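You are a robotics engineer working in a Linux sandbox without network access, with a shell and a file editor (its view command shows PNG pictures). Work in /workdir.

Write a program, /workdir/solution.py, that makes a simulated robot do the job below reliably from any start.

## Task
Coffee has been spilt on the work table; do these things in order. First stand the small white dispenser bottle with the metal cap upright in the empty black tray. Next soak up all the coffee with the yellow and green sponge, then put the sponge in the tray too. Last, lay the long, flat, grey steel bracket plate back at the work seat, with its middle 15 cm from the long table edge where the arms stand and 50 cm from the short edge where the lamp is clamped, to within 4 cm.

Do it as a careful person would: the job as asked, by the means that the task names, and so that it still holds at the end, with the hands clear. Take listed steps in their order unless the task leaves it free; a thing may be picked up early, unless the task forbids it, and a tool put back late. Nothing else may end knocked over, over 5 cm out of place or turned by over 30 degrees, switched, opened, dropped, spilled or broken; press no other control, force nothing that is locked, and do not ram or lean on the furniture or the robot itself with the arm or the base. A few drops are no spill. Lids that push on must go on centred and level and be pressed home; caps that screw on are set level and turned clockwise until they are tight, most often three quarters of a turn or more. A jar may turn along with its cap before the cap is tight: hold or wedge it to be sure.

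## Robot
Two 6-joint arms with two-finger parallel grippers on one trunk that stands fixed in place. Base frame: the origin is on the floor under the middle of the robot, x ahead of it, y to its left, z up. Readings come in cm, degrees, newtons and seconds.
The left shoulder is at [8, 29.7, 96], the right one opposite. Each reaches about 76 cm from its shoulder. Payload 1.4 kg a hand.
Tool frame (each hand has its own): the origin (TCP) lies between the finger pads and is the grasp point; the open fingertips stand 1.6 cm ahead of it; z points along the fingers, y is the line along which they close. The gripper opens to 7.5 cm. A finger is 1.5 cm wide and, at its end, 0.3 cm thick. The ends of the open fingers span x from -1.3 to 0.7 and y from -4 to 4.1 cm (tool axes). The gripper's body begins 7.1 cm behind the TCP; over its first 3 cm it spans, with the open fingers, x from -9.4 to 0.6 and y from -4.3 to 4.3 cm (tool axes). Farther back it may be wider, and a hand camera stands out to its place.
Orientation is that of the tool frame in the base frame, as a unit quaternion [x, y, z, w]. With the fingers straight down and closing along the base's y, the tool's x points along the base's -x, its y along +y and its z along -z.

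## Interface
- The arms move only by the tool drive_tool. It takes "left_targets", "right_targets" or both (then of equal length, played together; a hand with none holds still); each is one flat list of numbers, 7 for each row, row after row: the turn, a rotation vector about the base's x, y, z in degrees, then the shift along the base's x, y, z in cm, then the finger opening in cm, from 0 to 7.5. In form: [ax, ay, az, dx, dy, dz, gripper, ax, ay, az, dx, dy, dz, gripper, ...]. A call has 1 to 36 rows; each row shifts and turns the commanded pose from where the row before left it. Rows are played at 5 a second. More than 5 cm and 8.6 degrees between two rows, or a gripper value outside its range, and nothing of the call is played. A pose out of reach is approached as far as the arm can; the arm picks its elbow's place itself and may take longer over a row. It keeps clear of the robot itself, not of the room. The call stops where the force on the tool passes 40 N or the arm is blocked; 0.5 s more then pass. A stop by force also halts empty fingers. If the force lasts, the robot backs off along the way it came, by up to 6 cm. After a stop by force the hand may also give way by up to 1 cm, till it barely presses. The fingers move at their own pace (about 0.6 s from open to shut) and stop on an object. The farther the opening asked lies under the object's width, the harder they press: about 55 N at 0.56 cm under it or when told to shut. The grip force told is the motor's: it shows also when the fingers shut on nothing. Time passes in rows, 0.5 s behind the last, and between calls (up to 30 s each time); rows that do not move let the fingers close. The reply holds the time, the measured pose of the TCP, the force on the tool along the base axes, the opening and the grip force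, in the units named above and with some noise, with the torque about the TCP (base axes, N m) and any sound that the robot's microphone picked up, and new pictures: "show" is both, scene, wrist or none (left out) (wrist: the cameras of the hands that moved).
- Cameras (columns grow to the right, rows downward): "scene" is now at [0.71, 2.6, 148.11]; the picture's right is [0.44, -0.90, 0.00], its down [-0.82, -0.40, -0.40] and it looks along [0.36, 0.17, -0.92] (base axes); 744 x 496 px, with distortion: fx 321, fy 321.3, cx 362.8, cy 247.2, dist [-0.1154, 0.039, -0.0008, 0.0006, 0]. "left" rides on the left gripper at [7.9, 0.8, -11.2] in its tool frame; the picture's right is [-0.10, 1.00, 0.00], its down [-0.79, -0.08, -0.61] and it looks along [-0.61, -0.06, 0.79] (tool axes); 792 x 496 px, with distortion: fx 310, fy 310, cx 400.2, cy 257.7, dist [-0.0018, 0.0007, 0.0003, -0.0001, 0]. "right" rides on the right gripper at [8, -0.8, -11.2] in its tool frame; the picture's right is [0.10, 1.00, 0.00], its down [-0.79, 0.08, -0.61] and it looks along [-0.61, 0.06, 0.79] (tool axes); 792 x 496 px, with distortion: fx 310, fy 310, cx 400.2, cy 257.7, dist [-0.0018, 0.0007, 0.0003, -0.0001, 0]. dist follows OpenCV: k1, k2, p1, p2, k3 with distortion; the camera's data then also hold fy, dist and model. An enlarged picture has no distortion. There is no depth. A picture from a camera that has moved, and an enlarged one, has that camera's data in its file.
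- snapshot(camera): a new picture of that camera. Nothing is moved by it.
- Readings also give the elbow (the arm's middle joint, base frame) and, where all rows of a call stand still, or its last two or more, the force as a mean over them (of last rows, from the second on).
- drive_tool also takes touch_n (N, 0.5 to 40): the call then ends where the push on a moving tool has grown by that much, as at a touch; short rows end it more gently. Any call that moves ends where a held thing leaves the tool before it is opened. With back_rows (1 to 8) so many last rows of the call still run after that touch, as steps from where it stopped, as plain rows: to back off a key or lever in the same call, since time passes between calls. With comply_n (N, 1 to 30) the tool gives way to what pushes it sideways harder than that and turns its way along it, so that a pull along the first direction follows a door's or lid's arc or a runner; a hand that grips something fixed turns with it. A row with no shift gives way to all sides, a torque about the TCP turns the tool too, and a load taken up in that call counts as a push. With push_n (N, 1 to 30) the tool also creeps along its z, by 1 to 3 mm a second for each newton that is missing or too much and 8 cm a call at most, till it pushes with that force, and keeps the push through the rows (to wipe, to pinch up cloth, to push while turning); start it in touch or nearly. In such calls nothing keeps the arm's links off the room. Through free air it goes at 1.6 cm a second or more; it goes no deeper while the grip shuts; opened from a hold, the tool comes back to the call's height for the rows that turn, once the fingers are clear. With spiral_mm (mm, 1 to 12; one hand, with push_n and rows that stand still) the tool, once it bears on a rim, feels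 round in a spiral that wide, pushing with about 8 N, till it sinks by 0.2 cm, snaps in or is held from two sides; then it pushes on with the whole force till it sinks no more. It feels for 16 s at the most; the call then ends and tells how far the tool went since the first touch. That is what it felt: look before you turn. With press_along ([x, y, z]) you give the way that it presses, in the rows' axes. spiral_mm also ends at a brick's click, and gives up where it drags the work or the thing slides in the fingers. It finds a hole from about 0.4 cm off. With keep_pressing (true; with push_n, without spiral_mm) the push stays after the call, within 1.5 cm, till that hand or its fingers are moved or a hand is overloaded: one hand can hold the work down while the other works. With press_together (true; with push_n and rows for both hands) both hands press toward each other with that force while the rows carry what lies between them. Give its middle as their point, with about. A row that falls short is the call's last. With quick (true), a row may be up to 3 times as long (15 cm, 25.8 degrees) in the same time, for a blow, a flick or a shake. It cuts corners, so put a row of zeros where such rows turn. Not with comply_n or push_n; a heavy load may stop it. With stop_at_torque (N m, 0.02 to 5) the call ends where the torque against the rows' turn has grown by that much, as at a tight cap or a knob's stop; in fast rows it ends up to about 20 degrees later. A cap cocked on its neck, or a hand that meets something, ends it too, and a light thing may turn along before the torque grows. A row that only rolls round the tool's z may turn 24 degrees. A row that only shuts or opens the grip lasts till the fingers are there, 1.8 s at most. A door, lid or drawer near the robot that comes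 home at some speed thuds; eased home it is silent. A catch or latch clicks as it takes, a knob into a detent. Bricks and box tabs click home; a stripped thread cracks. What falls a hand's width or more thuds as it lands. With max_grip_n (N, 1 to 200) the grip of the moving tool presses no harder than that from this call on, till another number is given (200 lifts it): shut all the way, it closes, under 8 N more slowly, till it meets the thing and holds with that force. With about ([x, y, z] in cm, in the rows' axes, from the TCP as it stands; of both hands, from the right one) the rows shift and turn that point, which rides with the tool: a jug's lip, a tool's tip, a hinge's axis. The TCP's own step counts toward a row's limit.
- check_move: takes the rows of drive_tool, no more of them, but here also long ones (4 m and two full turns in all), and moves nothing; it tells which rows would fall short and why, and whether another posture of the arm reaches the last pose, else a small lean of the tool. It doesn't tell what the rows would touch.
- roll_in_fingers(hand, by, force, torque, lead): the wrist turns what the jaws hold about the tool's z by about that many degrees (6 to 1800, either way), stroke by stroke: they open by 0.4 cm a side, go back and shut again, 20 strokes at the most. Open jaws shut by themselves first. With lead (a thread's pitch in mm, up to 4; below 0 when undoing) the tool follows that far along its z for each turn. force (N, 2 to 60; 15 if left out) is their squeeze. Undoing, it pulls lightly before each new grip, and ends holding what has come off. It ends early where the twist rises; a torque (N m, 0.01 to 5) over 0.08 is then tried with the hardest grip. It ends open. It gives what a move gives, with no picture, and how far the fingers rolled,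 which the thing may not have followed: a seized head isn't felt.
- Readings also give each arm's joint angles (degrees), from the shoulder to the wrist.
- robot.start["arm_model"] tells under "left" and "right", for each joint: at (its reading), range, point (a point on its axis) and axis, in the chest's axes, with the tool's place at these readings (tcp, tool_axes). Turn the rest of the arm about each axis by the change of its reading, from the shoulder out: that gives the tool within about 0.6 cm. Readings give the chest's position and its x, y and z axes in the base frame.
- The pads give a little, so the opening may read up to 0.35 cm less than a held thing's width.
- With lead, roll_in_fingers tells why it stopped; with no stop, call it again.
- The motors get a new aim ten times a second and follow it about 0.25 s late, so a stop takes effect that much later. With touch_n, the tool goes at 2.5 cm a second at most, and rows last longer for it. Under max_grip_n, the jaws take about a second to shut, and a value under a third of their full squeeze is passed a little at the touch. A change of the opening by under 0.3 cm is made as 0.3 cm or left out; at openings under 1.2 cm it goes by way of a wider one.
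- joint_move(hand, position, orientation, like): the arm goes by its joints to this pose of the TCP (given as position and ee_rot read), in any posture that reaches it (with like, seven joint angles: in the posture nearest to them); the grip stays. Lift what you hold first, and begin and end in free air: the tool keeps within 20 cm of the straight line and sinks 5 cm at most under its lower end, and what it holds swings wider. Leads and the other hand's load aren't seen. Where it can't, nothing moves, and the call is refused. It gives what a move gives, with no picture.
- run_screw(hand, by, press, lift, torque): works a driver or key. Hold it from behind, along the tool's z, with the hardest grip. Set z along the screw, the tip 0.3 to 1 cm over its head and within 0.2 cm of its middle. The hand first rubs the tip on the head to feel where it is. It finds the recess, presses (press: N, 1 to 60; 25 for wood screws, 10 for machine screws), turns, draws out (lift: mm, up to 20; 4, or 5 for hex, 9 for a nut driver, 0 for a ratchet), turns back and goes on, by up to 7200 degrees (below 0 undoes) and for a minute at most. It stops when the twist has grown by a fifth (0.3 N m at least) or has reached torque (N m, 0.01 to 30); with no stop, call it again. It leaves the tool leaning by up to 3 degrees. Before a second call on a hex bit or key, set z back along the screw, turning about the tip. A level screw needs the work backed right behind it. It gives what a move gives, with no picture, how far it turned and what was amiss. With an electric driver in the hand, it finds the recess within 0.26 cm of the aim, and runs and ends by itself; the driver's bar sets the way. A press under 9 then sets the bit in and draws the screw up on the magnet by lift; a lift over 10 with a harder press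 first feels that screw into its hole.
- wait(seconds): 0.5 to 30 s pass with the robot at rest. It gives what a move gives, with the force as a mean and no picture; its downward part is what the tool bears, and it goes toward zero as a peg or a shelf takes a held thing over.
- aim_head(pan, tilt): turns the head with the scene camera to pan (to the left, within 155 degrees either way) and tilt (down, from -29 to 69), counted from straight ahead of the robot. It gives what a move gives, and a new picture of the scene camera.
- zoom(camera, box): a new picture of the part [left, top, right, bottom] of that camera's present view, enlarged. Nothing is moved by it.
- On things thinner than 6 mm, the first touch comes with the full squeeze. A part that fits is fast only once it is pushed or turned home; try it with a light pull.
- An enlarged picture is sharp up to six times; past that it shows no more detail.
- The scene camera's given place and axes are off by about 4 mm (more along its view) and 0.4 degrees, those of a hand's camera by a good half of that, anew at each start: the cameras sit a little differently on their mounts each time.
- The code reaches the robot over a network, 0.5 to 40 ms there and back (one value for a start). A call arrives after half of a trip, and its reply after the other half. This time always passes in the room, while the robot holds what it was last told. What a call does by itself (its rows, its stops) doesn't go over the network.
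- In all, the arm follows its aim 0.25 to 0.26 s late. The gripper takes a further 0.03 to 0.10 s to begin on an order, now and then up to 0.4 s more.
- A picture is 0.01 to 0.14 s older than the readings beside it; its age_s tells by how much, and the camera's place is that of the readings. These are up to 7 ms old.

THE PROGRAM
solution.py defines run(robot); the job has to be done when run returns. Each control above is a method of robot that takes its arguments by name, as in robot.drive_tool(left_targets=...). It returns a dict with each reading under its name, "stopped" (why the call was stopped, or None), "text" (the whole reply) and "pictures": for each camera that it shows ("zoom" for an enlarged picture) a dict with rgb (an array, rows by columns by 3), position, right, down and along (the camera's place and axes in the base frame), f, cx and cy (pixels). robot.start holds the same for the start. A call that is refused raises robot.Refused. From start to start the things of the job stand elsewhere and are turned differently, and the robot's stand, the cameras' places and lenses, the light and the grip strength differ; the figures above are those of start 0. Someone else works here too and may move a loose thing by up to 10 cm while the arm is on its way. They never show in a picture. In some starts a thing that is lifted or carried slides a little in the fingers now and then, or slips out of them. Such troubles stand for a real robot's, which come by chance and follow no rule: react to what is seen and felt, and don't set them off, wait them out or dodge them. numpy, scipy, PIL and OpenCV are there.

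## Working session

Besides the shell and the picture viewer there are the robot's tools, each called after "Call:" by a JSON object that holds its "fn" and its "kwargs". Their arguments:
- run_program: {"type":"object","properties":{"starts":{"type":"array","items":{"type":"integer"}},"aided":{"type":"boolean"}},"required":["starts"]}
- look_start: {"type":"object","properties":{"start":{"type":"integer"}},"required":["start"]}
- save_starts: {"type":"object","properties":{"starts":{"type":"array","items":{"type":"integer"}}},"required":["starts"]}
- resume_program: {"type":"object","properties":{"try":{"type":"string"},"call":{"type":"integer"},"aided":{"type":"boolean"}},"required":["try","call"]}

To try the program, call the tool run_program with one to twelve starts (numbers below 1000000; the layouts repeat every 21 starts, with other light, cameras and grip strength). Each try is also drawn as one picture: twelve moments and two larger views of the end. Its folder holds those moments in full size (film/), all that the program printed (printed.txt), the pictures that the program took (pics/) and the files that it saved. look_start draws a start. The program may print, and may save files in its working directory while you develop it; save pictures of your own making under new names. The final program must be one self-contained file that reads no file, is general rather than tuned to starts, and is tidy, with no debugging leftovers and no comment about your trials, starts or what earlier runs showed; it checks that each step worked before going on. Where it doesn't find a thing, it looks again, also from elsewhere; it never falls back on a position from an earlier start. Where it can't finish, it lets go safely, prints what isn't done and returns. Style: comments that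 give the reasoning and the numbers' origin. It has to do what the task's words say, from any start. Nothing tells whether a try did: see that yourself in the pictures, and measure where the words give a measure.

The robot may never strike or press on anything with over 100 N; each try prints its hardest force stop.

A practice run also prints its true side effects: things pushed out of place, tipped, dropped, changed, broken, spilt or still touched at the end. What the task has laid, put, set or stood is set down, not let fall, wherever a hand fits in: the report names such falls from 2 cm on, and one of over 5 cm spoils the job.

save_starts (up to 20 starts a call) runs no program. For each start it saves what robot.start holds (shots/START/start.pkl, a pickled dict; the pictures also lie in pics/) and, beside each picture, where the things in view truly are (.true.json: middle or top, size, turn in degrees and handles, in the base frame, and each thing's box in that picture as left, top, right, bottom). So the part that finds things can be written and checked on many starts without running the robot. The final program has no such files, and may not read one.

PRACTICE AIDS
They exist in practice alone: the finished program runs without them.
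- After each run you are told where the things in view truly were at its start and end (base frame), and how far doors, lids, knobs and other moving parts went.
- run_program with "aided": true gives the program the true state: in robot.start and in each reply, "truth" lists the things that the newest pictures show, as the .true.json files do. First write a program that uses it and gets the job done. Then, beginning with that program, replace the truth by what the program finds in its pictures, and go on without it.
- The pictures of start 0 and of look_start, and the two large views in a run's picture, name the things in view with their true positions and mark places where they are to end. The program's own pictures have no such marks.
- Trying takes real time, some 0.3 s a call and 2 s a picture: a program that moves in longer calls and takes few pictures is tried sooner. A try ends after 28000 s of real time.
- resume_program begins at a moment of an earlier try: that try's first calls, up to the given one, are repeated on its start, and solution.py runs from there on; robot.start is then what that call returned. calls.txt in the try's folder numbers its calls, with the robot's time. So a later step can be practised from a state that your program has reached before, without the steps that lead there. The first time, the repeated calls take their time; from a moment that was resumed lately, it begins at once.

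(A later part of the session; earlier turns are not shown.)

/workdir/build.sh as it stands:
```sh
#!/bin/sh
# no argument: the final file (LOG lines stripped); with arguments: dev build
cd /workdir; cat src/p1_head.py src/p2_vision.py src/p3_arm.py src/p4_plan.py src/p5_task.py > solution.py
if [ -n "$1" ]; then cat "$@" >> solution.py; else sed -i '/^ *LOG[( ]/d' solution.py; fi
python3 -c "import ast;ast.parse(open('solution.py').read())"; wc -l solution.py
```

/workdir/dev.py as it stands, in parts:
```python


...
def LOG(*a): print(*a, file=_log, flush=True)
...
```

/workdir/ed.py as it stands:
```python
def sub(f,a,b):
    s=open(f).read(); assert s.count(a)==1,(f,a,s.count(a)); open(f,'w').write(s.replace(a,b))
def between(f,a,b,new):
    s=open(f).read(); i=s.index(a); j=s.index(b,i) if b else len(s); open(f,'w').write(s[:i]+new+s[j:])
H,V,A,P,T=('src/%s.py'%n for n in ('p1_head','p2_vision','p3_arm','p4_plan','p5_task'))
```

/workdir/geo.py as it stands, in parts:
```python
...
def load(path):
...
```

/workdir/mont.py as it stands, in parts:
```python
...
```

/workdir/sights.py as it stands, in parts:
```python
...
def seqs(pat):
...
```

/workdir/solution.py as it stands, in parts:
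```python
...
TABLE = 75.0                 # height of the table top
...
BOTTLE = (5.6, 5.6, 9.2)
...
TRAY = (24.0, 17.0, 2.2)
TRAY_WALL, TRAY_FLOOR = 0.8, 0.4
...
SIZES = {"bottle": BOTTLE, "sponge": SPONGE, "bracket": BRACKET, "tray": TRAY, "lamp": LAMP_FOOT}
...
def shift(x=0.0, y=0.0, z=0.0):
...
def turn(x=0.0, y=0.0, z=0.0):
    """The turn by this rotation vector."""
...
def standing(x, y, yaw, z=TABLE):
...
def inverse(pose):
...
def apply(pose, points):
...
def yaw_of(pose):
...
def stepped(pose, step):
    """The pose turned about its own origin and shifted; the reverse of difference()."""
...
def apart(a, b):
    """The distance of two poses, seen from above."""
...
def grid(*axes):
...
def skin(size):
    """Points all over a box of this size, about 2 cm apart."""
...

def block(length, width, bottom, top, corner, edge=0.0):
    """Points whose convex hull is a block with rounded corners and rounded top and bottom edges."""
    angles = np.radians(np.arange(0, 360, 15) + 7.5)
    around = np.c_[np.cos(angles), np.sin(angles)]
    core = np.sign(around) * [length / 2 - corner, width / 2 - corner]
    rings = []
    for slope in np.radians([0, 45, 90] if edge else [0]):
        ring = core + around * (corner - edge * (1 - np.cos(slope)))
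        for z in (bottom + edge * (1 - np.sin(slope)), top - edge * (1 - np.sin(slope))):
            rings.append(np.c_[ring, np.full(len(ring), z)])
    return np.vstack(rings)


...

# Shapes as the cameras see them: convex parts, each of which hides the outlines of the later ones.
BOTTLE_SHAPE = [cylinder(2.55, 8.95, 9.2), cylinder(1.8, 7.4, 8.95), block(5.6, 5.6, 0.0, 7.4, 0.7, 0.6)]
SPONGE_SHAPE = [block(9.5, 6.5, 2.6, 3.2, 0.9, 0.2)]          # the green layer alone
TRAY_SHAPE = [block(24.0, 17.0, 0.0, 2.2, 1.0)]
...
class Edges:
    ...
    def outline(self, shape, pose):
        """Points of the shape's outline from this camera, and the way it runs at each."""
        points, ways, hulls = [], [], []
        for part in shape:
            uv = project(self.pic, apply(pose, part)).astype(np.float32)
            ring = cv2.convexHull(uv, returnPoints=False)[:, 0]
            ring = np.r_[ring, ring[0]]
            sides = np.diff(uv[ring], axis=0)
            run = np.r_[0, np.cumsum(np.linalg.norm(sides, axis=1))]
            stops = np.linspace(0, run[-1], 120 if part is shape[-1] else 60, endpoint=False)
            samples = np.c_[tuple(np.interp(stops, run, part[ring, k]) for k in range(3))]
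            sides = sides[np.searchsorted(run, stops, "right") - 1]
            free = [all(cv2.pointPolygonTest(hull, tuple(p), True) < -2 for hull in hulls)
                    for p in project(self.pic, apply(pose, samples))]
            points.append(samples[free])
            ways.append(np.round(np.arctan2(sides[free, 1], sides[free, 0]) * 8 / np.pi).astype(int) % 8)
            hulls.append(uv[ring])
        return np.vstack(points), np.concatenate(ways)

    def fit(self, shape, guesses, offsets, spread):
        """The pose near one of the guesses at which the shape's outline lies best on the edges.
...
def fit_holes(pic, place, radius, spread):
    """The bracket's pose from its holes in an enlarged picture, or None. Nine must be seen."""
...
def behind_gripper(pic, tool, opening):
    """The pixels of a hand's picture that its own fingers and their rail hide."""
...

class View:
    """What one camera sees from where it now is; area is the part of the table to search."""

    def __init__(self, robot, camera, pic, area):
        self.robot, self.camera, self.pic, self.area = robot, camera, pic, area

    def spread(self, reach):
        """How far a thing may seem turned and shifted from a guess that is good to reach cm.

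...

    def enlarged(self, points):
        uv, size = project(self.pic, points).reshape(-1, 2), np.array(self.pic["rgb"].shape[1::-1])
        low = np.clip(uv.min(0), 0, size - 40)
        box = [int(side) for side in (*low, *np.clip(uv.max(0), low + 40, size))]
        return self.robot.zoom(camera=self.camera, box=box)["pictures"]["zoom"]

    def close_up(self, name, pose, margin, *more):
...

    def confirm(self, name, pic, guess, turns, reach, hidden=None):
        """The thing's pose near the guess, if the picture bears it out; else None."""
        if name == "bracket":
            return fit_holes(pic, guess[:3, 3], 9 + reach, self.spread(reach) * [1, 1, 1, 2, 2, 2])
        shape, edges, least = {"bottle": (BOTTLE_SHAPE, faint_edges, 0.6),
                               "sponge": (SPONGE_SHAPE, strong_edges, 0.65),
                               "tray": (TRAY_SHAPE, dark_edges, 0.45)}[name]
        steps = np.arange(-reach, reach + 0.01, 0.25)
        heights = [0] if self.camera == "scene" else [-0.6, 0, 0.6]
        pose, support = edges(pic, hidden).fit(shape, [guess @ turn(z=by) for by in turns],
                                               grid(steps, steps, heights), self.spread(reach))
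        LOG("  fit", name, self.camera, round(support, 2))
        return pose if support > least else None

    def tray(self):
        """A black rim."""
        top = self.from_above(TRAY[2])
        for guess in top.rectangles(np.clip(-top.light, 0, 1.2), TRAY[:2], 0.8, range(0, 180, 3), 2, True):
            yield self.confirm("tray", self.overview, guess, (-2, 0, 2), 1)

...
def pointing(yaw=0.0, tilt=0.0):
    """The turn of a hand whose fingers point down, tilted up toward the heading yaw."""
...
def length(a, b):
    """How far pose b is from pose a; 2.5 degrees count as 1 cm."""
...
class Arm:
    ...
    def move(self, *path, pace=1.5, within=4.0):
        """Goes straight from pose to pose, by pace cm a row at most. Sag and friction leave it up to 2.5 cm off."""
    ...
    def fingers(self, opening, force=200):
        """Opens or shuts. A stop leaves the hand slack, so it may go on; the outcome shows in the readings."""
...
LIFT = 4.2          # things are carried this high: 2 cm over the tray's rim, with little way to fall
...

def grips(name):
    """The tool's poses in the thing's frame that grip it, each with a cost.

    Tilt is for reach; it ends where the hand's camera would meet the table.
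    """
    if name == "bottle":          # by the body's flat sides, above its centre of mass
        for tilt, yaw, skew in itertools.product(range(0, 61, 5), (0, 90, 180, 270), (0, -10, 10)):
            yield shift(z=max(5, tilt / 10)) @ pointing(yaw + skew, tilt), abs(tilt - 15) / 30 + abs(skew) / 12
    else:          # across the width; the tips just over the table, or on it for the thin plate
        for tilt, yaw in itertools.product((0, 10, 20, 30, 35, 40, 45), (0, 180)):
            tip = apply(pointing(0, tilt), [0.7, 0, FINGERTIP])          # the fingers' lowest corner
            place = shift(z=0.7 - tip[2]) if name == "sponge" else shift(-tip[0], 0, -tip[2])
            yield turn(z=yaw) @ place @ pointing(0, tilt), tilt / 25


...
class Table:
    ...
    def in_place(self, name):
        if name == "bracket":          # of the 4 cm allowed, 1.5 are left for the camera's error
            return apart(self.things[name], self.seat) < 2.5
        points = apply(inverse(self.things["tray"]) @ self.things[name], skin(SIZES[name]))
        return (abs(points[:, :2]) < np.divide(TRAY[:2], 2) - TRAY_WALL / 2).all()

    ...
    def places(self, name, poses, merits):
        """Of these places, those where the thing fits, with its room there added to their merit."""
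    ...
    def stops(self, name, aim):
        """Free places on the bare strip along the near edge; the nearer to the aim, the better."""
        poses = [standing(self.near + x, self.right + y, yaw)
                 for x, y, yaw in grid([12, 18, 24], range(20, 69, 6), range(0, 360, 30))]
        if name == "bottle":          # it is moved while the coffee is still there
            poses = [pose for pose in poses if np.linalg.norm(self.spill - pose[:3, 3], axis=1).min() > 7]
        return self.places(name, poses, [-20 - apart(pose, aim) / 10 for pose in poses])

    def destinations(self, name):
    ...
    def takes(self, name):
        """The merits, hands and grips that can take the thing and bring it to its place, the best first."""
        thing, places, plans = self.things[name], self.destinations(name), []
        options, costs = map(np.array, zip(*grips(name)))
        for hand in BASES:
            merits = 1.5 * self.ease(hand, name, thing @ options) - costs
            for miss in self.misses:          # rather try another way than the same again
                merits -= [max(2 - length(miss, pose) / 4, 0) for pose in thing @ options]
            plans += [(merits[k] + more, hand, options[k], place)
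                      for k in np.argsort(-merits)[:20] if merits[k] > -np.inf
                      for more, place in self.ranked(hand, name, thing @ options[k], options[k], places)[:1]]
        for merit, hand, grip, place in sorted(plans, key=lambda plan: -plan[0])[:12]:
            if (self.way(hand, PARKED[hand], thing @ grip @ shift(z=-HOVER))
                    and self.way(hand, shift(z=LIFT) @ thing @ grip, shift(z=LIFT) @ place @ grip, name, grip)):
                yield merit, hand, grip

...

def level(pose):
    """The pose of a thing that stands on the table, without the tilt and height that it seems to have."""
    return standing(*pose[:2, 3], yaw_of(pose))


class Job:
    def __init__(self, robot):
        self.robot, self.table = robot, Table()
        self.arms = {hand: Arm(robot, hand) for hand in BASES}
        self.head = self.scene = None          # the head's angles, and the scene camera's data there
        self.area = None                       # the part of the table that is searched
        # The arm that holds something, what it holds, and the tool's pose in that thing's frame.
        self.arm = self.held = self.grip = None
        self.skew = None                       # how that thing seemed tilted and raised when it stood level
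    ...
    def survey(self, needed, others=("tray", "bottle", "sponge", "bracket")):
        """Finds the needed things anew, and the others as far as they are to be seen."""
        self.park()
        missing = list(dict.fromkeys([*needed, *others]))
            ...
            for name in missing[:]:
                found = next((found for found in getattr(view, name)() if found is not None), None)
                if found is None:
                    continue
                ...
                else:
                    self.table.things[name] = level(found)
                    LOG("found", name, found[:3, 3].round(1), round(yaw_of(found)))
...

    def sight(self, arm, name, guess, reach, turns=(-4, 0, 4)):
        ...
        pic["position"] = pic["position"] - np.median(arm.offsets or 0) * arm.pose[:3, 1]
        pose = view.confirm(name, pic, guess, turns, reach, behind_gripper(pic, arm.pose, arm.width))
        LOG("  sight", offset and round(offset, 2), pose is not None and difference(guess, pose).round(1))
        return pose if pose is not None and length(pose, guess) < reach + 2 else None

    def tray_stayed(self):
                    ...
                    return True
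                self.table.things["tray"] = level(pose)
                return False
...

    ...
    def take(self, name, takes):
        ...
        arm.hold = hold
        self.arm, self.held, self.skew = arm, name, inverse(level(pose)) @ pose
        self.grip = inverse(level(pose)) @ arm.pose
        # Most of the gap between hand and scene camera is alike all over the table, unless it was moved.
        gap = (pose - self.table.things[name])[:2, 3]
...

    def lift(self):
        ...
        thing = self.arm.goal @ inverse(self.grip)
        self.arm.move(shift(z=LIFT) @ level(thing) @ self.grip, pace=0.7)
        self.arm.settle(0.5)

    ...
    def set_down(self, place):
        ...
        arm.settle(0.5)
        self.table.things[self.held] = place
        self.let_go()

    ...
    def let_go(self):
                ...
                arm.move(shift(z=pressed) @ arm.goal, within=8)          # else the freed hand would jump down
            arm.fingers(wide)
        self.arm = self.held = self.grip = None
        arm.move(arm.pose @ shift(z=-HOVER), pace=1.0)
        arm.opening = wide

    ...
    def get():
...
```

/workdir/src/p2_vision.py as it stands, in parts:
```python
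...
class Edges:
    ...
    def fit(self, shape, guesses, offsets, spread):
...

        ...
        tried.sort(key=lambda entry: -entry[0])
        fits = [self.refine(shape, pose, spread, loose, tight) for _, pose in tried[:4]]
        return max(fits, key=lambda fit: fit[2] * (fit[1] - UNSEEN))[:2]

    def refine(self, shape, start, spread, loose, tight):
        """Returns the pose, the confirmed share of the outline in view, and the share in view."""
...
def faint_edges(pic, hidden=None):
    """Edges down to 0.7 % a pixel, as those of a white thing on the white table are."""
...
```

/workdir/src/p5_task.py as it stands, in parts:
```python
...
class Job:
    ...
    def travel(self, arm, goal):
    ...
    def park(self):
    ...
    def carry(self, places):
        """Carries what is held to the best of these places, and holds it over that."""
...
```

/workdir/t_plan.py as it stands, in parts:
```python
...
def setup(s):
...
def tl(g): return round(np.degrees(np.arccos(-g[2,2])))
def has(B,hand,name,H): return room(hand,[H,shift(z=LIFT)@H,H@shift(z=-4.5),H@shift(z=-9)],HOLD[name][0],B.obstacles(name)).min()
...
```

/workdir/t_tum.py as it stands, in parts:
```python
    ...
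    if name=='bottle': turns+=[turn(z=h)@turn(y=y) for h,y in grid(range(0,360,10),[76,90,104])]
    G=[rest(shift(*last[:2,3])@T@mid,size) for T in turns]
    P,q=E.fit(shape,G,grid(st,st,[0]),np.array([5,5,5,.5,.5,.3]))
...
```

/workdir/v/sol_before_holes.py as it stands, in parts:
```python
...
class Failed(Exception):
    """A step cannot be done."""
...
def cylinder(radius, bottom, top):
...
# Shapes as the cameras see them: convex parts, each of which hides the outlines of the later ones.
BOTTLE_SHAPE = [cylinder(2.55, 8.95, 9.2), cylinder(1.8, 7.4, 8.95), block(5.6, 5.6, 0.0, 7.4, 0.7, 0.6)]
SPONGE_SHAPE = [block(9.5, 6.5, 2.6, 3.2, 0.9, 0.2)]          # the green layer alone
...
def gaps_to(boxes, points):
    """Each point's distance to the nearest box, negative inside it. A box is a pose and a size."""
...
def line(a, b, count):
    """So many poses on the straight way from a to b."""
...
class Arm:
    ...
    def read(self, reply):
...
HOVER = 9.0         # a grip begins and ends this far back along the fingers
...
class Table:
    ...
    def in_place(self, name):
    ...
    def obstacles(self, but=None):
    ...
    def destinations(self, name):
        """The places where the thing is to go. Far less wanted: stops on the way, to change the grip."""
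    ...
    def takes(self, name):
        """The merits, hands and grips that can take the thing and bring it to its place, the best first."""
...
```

View /workdir/v/a.png

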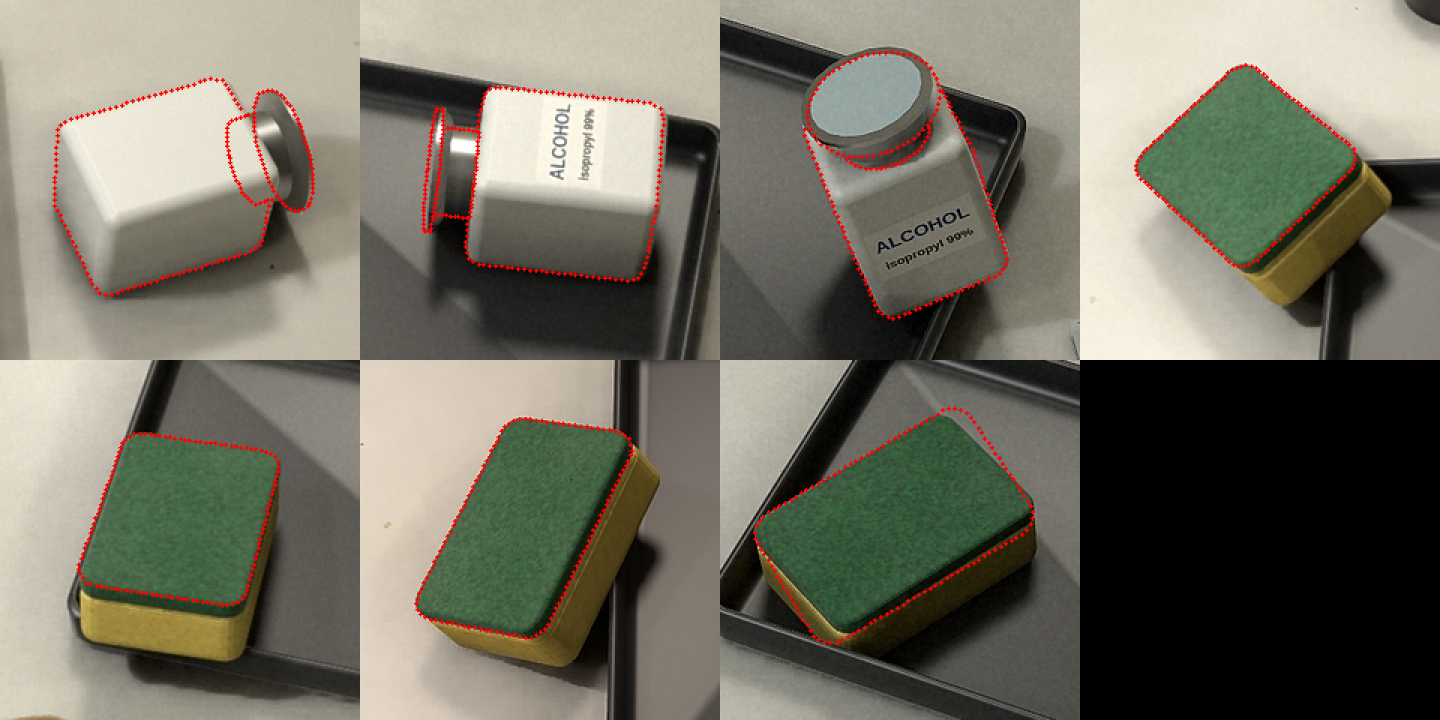

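```bash
cd /workdir && cp -r src v/src_ctx6a && python3 - <<'EOF'
from ed import *
# geometry
sub(H,'''def block(length,''','''def upright(pose):
    """Whether a thing stands level, to 8 degrees; leaning on the tray's rim tilts it by 11 at least."""
    return pose[2, 2] > np.cos(np.radians(8))


def lying(pose):
    return pose[2, 2] < 0.5


def resting(name, pose, level=None):
    """A thing's pose on the table, without the height and, if it is level, the tilt that it seems to have."""
    if upright(pose) if level is None else level:
        return standing(*pose[:2, 3], yaw_of(pose))
    return shift(z=TABLE - apply(pose, skin(SIZES[name]))[:, 2].min()) @ pose


def block(length,''')
sub(H,"# Shapes as the cameras see them: convex parts, each of which hides the outlines of the later ones.","# Shapes as the cameras see them: stacks of convex parts, of which the last is the largest.")
# vision
sub(V,'''        points, ways, hulls = [], [], []
        for part in shape:
''','''        points, ways, hulls = [], [], []
        eye = apply(inverse(pose), self.pic["position"])[2]          # the parts nearer to it hide the others
        for part in sorted(shape, key=lambda part: max(part[:, 2].min() - eye, eye - part[:, 2].max())):
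''')
between(V,"class View:","    def enlarged(",'''# For each thing: its shape, the edges that show it, and the share of its outline that confirms it.
OUTLINES = {"bottle": (BOTTLE_SHAPE, faint_edges, 0.6),
            "sponge": (SPONGE_SHAPE, strong_edges, 0.65),
            "tray": (TRAY_SHAPE, dark_edges, 0.45)}


class View:
    """What one camera sees from where it now is; area is the part of the table to search."""

    def __init__(self, robot, camera, pic, area):
        self.robot, self.camera, self.pic, self.area = robot, camera, pic, area

    def spread(self, reach):
        """How far a thing may seem turned and shifted from a guess that is good to reach cm.

        A hand's camera is off by degrees, but nearly alike in pictures taken close together.
        """
        if self.camera == "scene":
            return np.array([0.3, 0.3, 4, 0.5, 0.5, 0.2])
        return np.array([1.2 * reach, 1.2 * reach, 4, 1, 1, 0.3 * reach])

''')
between(V,"    def confirm(","    def tray(self)",'''    def confirm(self, name, pic, guess, turns, reach, hidden=None, leeway=0.0):
        """The thing's pose near the guess, if the picture bears it out; else None."""
        if name == "bracket":
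            return fit_holes(pic, guess[:3, 3], 9 + reach, self.spread(reach) * [1, 1, 1, 2, 2, 2])
        shape, edges, least = OUTLINES[name]
        steps = np.arange(-reach, reach + 0.01, 0.25)
        heights = [0] if self.camera == "scene" else [-0.6, 0, 0.6]
        tilts = [0] if upright(guess) or reach < 2 else [-6, 0, 6]          # a lean is known less well
        guesses = [stepped(guess, [*spin, 0, 0, 0]) for spin in grid(tilts, tilts, turns)]
        pose, support = edges(pic, hidden).fit(shape, guesses, grid(steps, steps, heights), self.spread(reach))
        LOG("  fit", name, self.camera, round(support, 2))
        return pose if support > least - leeway else None

    def tumbled(self, name, last):
        """The bottle or sponge within 11 cm of its last place, where it may lean or lie; else None."""
        turns = [turn(z=heading) @ turn(y=19) @ turn(z=yaw)          # on the tray's rim
                 for heading, yaw in grid(range(0, 360, 45), range(0, 180, 15))]
        turns += [turn(z=yaw) for yaw in range(0, 180, 6)]
        if name == "bottle":          # on its side, perhaps with one end on the rim
            turns += [turn(z=heading) @ turn(y=tilt) for heading, tilt in grid(range(0, 360, 10), [76, 90, 104])]
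        spot = standing(*apply(last, [0, 0, SIZES[name][2] / 2])[:2], 0)
        guesses = [resting(name, spot @ turned @ shift(z=-SIZES[name][2] / 2)) for turned in turns]
        shape, edges, least = OUTLINES[name]
        steps = np.arange(-11, 11.1, 0.5)
        pose, support = edges(self.close_up(name, spot, 12)).fit(
            shape, guesses, grid(steps, steps, [0.2]), np.array([5, 5, 5, 0.5, 0.5, 0.3]))
        LOG("  tumbled", name, self.camera, round(support, 2), round(np.degrees(np.arccos(pose[2, 2]))))
        return pose if support > least - 0.05 else None

    def find(self, name, last):
        """The thing's pose, or None. last is where it was last known to be, if anywhere."""
        found = next((found for found in getattr(self, name)() if found is not None), None)
        if found is None and last is not None and name in ("bottle", "sponge") and self.camera == "scene":
            return self.tumbled(name, last)
        return found

''')
# plan
between(P,"def grips(name):","    else:          # across the width",'''def grips(name, on_its_side=False):
    """The tool's poses in the thing's frame that grip it, each with a cost.

    Tilt is for reach; it ends where the hand's camera would meet the table.
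    """
    if on_its_side:          # the nearer along the bottle the fingers come, the easier it is stood up
        for tilt, yaw, skew, roll in grid(range(40, 136, 5), range(0, 360, 90), (0, -10, 10), (0, 180)):
            place = turn(z=yaw) @ shift(-0.7, 0, 5 if tilt < 90 else 4)
            yield place @ pointing(skew, tilt) @ turn(z=roll), tilt / 12 + abs(skew) / 12
    elif name == "bottle":          # by the body's flat sides, above its centre of mass
        for tilt, yaw, skew in grid(range(0, 61, 5), range(0, 360, 90), (0, -10, 10)):
            cost = abs(tilt - 15) / 30 + abs(skew) / 12
            yield shift(z=max(5, tilt / 10)) @ pointing(yaw + skew, tilt), cost
''')
sub(P,"        return (abs(points[:, :2]) < np.divide(TRAY[:2], 2) - TRAY_WALL / 2).all()",
      "        return upright(self.things[name]) and (abs(points[:, :2]) < np.divide(TRAY[:2], 2) - TRAY_WALL / 2).all()")
sub(P,"zip(*grips(name)))\n","zip(*grips(name, lying(thing))))\n")
sub(P,'''        return self.places(name, poses, [-20 - apart(pose, aim) / 10 for pose in poses])
''','''        merits, thing = [-20 - apart(pose, aim) / 10 for pose in poses], self.things[name]
        if lying(thing):          # it may have to be laid nearer first, at best with its cap to the arms
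            laid = [pose @ shift(*-apply(thing, [0, 0, BOTTLE[2] / 2])[:2], -TABLE) @ thing for pose in poses]
            poses, merits = poses + laid, merits + [-40 - 5 * pose[0, 2] for pose in laid]
        return self.places(name, poses, merits)
''')
# task
between(T,"def level(pose):","class Job:","")
sub(T,"                found = next((found for found in getattr(view, name)() if found is not None), None)\n","                found = view.find(name, self.table.things.get(name))\n")
sub(T,"self.table.things[name] = level(found)","self.table.things[name] = resting(name, found)")
sub(T,'self.table.things["tray"] = level(pose)','self.table.things["tray"] = resting("tray", pose)')
sub(T,'''        self.arm, self.held, self.skew = arm, name, inverse(level(pose)) @ pose
        self.grip = inverse(level(pose)) @ arm.pose
''','''        to_thing = inverse(resting(name, pose, upright(self.table.things[name])))
        self.arm, self.held, self.skew, self.grip = arm, name, to_thing @ pose, to_thing @ arm.pose
''')
sub(T,"self.arm.move(shift(z=LIFT) @ level(thing) @ self.grip, pace=0.7)","self.arm.move(shift(z=LIFT) @ resting(self.held, thing) @ self.grip, pace=0.7)")
sub(T,'''        self.table.things[self.held] = place
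''','')
sub(T,'''            arm.fingers(wide)
        self.arm = self.held''','''            arm.fingers(wide)
        self.table.things[self.held] = resting(self.held, arm.pose @ inverse(self.grip))
        self.arm = self.held''')
sub(T,'''        pose = view.confirm(name, pic, guess, turns, reach, behind_gripper(pic, arm.pose, arm.width))
''','''        # Little of the outline shows from close by, but within 1 cm there is little to match by chance.
        hidden = behind_gripper(pic, arm.pose, arm.width)
        pose = view.confirm(name, pic, guess, turns, reach, hidden, 0.12 if reach <= 1 else 0.0)
''')
sub(T,"        return pose if pose is not None and length(pose, guess) < reach + 2 else None",
      "        if pose is None or apart(pose, guess) > reach + 2 or length(pose, guess) > 7:\n            return None\n        return pose")
EOF
./build.sh dev.py; grep -n "level(" solution.py; sed -i 's/^def rest.*//; s/rest(shift(\*last\[:2,3\])@T@mid,size)/resting(name,shift(*last[:2,3],75)@T@mid)/' t_tum.py; python3 t_tum.py | head -3
```

```text
1501 solution.py
023_start190 bottle level 0.27 tumbled 0.68 err [-0.2 -0.3  0.1] tilt 90 low 75.0 4
023_start193 bottle level 0.41 tumbled 0.67 err [-0.4 -1.6  0.3] tilt 90 low 75.6 3
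023_start200 bottle level 0.36 tumbled 0.76 err [ 0.2 -0.3 -0.5] tilt 17 low 75.0 4
```

View /workdir/v/a.png

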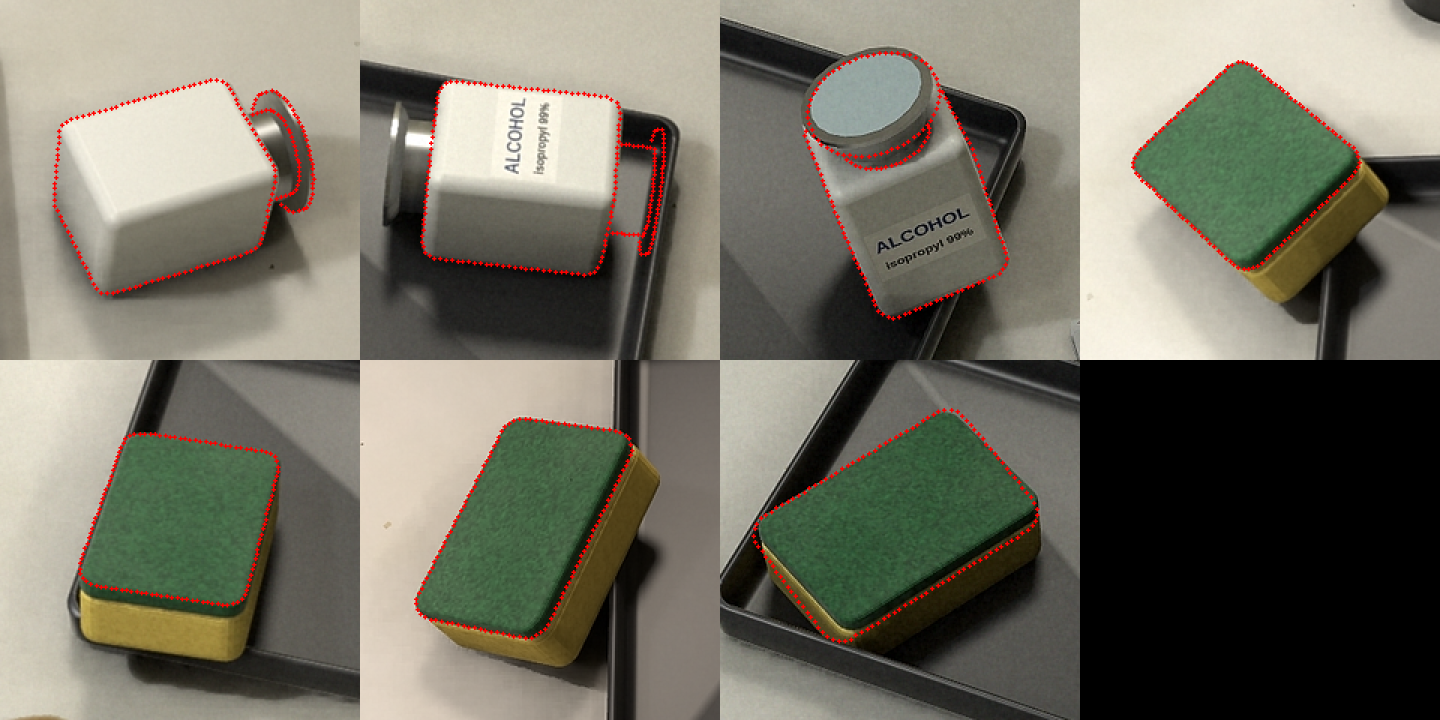

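```bash
cd /workdir && cat > t_shape.py <<'EOF'
from sights import *
import cv2,sys,os
from mont import mont
S.LOG=lambda *a:None
def shape(w=5.6,hb=7.4,c=.7,e=.6,rn=1.8,z1=8.94,z2=8.95,rc=2.55,top=9.2):
    cap=np.vstack([S.cylinder(rc,z2,top),S.cylinder(rn,z1,z2)])
    return [cap,S.cylinder(rn,hb,z1),S.block(w,w,0,hb,c,min(e,c))]
if not os.path.exists('v/shape.pkl'):
    data=[]
    for d,name,hand,g,fs in [s for pat in ('019','022') for s in seqs(pat)]:
        if name!='bottle' or len(fs)<3: continue
        P=g
        for k,f in enumerate(fs[:2]):
            p,tool=get(f,hand); E=S.faint_edges(p,S.behind_gripper(p,tool,7.5)); st=np.arange(-2.5,2.51,.25)
            P,q=E.fit(S.BOTTLE_SHAPE,[P@S.turn(z=b) for b in (-4,0,4)],S.grid(st,st,[-.6,0,.6]),np.array([3,3,4,1,1,.75]))
            if q>.68 and k==1: data.append((f,hand,P))
    pickle.dump(data,open('v/shape.pkl','wb'))
data=pickle.load(open('v/shape.pkl','rb')); EE=[]
for f,hand,P in data:
    p,tool=get(f,hand); EE.append((S.faint_edges(p,S.behind_gripper(p,tool,7.5)),P))
def one(a):
    k,par=a; E,P=EE[k]; px=np.linalg.norm(P[:3,3]-E.pic['position'])/E.pic['f']
    return E.refine(shape(**par),P,np.array([3,3,4,1,1,.75]),max(.12/px,2),max(.08/px,1.5))[1]
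from multiprocessing import Pool
with Pool() as Q:
    ev=lambda par:np.mean(Q.map(one,[(k,par) for k in range(len(EE))]))
    print(len(EE),ev({}))
    par=dict(w=5.6,hb=7.4,c=.7,e=.6,rn=1.8,z1=8.6,z2=9.0,rc=2.55); best=ev(par); print(best)
    for st in (.15,.1,.05):
        for k in ('hb','z1','z2','rn','rc','c','e','w'):
            for sg in (1,-1):
                while True:
                    t={**par,k:round(par[k]+sg*st,2)}
                    if not t['z1']<t['z2']<9.19: break
                    v=ev(t)
                    if v>best+.001: best,par=v,t
                    else: break
        print(round(best,3),par,flush=True)
EOF
timeout 570 python3 t_shape.py
```

```text
18 0.7788356741855681
0.7884437347871533
0.788 {'w': 5.6, 'hb': 7.4, 'c': 0.7, 'e': 0.6, 'rn': 1.8, 'z1': 8.6, 'z2': 9.0, 'rc': 2.55}
0.822 {'w': 5.6, 'hb': 7.5, 'c': 0.7, 'e': 0.6, 'rn': 1.9, 'z1': 8.6, 'z2': 9.0, 'rc': 2.55}
0.822 {'w': 5.6, 'hb': 7.5, 'c': 0.7, 'e': 0.6, 'rn': 1.9, 'z1': 8.6, 'z2': 9.0, 'rc': 2.55}
```

```bash
cd /workdir && python3 - <<'EOF'
from ed import *
sub(H,"BOTTLE_SHAPE = [cylinder(2.55, 8.95, 9.2), cylinder(1.8, 7.4, 8.95), block(5.6, 5.6, 0.0, 7.4, 0.7, 0.6)]",
'''BOTTLE_SHAPE = [np.vstack([cylinder(2.55, 9.0, 9.2), cylinder(1.9, 8.6, 9.0)]),          # the cap, a flat cone
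                cylinder(1.9, 7.5, 8.6), block(5.6, 5.6, 0.0, 7.5, 0.7, 0.6)]''')
sub(V,"for _, pose in tried[:4]]","for _, pose in tried[:4 + len(tried) // 30]]")
EOF
./build.sh dev.py; python3 t_tum.py | head -3
cat > t_lie.py <<'EOF'
exec(open('t_plan.py').read().split("if __name__")[0])
import sys
rng=np.random.default_rng(int(sys.argv[1]))
for n in range(int(sys.argv[2])):
    s=rng.integers(21); J=setup(s); B=J.table; tray=B.things['tray']; b=B.things['bottle']
    # where the straight way to the tray's nearer end crosses the rim
    end=min((tray@shift(x) for x in (-6,6)),key=lambda p:apart(p,b))
    ins=lambda P:min(11.6-abs(apply(inverse(tray),P[:3,3])[0]),8.1-abs(apply(inverse(tray),P[:3,3])[1]))
    at=next(P for P in line(b,end,60) if ins(P)>0); q=apply(inverse(tray),at[:3,3])
    normal=yaw_of(tray)+(np.degrees(np.arctan2(0,q[0])) if 11.6-abs(q[0])<8.1-abs(q[1]) else np.sign(q[1])*90)
    for _ in range(30):
        inward=rng.random()<.4; h=normal+180*inward+rng.uniform(-40,40)
        P=standing(*at[:2,3],h)@shift(rng.uniform(1,3.5),0,2.8)@turn(y=90)
        if gaps_to(B.obstacles('bottle'),apply(P,skin(BOTTLE))).min()>0: break
    else: continue
    B.things['bottle']=P
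    out=f'{s} {"in " if inward else "out"} {P[:2,3].round()} {round((h+180)%360-180)}: '; t0=time.time()
    try:
        for hop in range(4):
            th=B.things['bottle']; _,hand,g=next(B.takes('bottle'),(None,None,None))
            if hand is None: raise Failed('no take')
            arm=J.arms[hand]; h1=has(B,hand,'bottle',th@g)
            J.travel(arm,th@g@shift(z=-HOVER)); arm.goal=shift(z=LIFT)@th@g; J.arm,J.held,J.grip=arm,'bottle',g
            p=J.carry(B.destinations('bottle')); B.things['bottle']=p; J.arm=J.held=None; arm.goal=p@g@shift(z=-HOVER); J.park()
            out+=f'{hand[0]}{tl(g)}{"B" if g[2,0]>0 else "A"} {h1:.1f}/{has(B,hand,"bottle",p@g):.1f} {"lie" if lying(p) else "tray" if B.in_place("bottle") else "stop"}|'
            if B.in_place('bottle'): break
    except (Upset,Failed) as e: out+=f'FAIL {e}'
    print(out,round(time.time()-t0),flush=True)
EOF
(timeout 500 python3 t_lie.py 1 22 > v/l1.txt 2>&1 &  timeout 500 python3 t_lie.py 2 22 > v/l2.txt 2>&1; wait); cat v/l1.txt v/l2.txt
```

```text
1502 solution.py
023_start190 bottle level 0.27 tumbled 0.77 err [-0.3 -0.3  0.2] tilt 91 low 75.0 5
023_start193 bottle level 0.4 tumbled 0.78 err [-0.3  0.   0.1] tilt 90 low 75.4 4
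023_start200 bottle level 0.36 tumbled 0.77 err [ 0.2 -0.3 -0.5] tilt 17 low 75.0 5
9 out [48. -3.] -124: r50B 3.8/1.6 tray| 6
10 in  [51.  4.] 68: l50B 1.6/1.8 tray| 3
5 out [ 51. -12.] -107: r85B 2.1/2.0 lie|l90B 3.0/6.9 lie|l80B 3.7/3.7 lie|l80B 3.7/3.7 lie| 15
8 out [53. -3.] -91: r60B 2.2/0.7 tray| 6
2 in  [57. -6.] 89: l45B 2.2/1.8 tray| 4
6 out [ 48. -19.] -164: r45B 2.0/2.0 tray| 6
19 out [ 56. -11.] -90: r95A 1.5/3.3 lie|r60A 2.5/0.8 tray| 14
5 out [ 53. -11.] -41: r105A 3.2/2.6 lie|l85B 2.2/4.8 lie|l80B 3.6/3.6 lie|l80B 3.6/3.6 lie| 13
16 out [ 47. -10.] -89: r85B 3.1/4.6 lie|r80B 3.4/6.0 lie|l55B 3.1/1.8 tray| 11
5 out [ 51. -12.] -97: r90B 2.4/2.7 lie|l90B 3.0/8.5 lie|FAIL the left hand has no free way 17
1 out [51.  1.] -105: r50B 3.6/1.8 tray| 4
14 in  [64.  6.] 62: FAIL no take 1
14 out [62.  1.] -87: FAIL no take 1
18 out [40.  6.] 175: l55B 1.2/1.1 tray| 5
14 out [63.  2.] -48: FAIL no take 1
13 out [50. -2.] -62: r55B 2.0/1.1 tray| 9
1 out [50.  2.] -115: r45B 2.5/1.3 tray| 5
13 in  [49.  3.] 82: l50A 2.5/2.4 tray| 3
0 in  [49.  5.] 74: l50B 2.5/1.6 tray| 6
14 in  [62.  4.] 89: FAIL no take 1
7 out [ 53. -18.] -54: r95B 2.3/6.3 lie|r80B 3.5/3.5 lie|r80B 3.5/3.5 lie|r80B 3.5/3.5 lie| 13
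13 out [48. -1.] -101: r50B 3.8/1.6 tray| 5
17 in  [56.  1.] 63: r130A 1.0/3.7 lie|l50B 2.4/1.6 tray| 17
5 out [ 51. -11.] -97: r85B 2.6/2.1 lie|l90B 3.0/8.5 lie|FAIL the left hand has no free way 22
14 out [63. -0.] -74: FAIL no take 1
14 out [62.  1.] -94: r50A 1.7/2.6 tray| 4
6 out [ 47. -20.] -151: r45B 2.3/2.0 tray| 4
7 out [ 51. -17.] -114: r80B 1.9/3.3 lie|r80B 3.5/3.5 lie|r80B 3.5/3.5 lie|r80B 3.5/3.5 lie| 11
20 out [68.  3.] -75: FAIL no take 1
4 out [53. -9.] -102: r55B 1.5/1.2 tray| 4
16 out [ 47. -11.] -95: r90B 4.8/6.7 lie|r80B 3.5/6.1 lie|l55B 3.2/1.3 tray| 12
12 out [58. -9.] -66: r90B 1.0/4.6 lie|r45B 2.6/2.3 tray| 7
2 in  [57. -8.] 92: l45B 2.2/1.8 tray| 2
14 in  [64.  5.] 58: FAIL no take 1
12 out [ 57. -10.] -85: r60B 0.8/0.4 stop|r40A 5.3/2.3 tray| 8
9 out [49. -3.] -97: r50B 3.0/1.6 tray| 5
13 out [50. -1.] -68: r50B 3.7/1.6 tray| 5
10 out [49. -2.] -105: r45B 2.6/2.3 tray| 6
11 out [58. -1.] -100: r40B 1.3/0.8 tray| 3
4 in  [54. -6.] 69: r115A 0.9/2.4 lie|l50B 1.6/2.8 tray| 12
12 in  [57. -5.] 77: r130A 2.0/3.7 lie|l50B 3.8/1.9 tray| 11
17 out [54. -3.] -115: r55B 1.4/1.1 tray| 5
0 in  [49.  7.] 87: l50A 1.0/1.7 tray| 3
5 out [ 54. -11.] -37: r110A 3.4/2.7 lie|l85B 2.2/4.7 lie|l80B 3.5/8.1 lie|FAIL the left hand has no free way 22
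```

```bash
cd /workdir && wc -l src/*.py && cat build.sh
```

```text
  151 src/p1_head.py
  440 src/p2_vision.py
  254 src/p3_arm.py
  238 src/p4_plan.py
  402 src/p5_task.py
 1485 total
#!/bin/sh
# no argument: the final file (LOG lines stripped); with arguments: dev build
cd /workdir; cat src/p1_head.py src/p2_vision.py src/p3_arm.py src/p4_plan.py src/p5_task.py > solution.py
if [ -n "$1" ]; then cat "$@" >> solution.py; else sed -i '/^ *LOG[( ]/d' solution.py; fi
python3 -c "import ast;ast.parse(open('solution.py').read())"; wc -l solution.py
```

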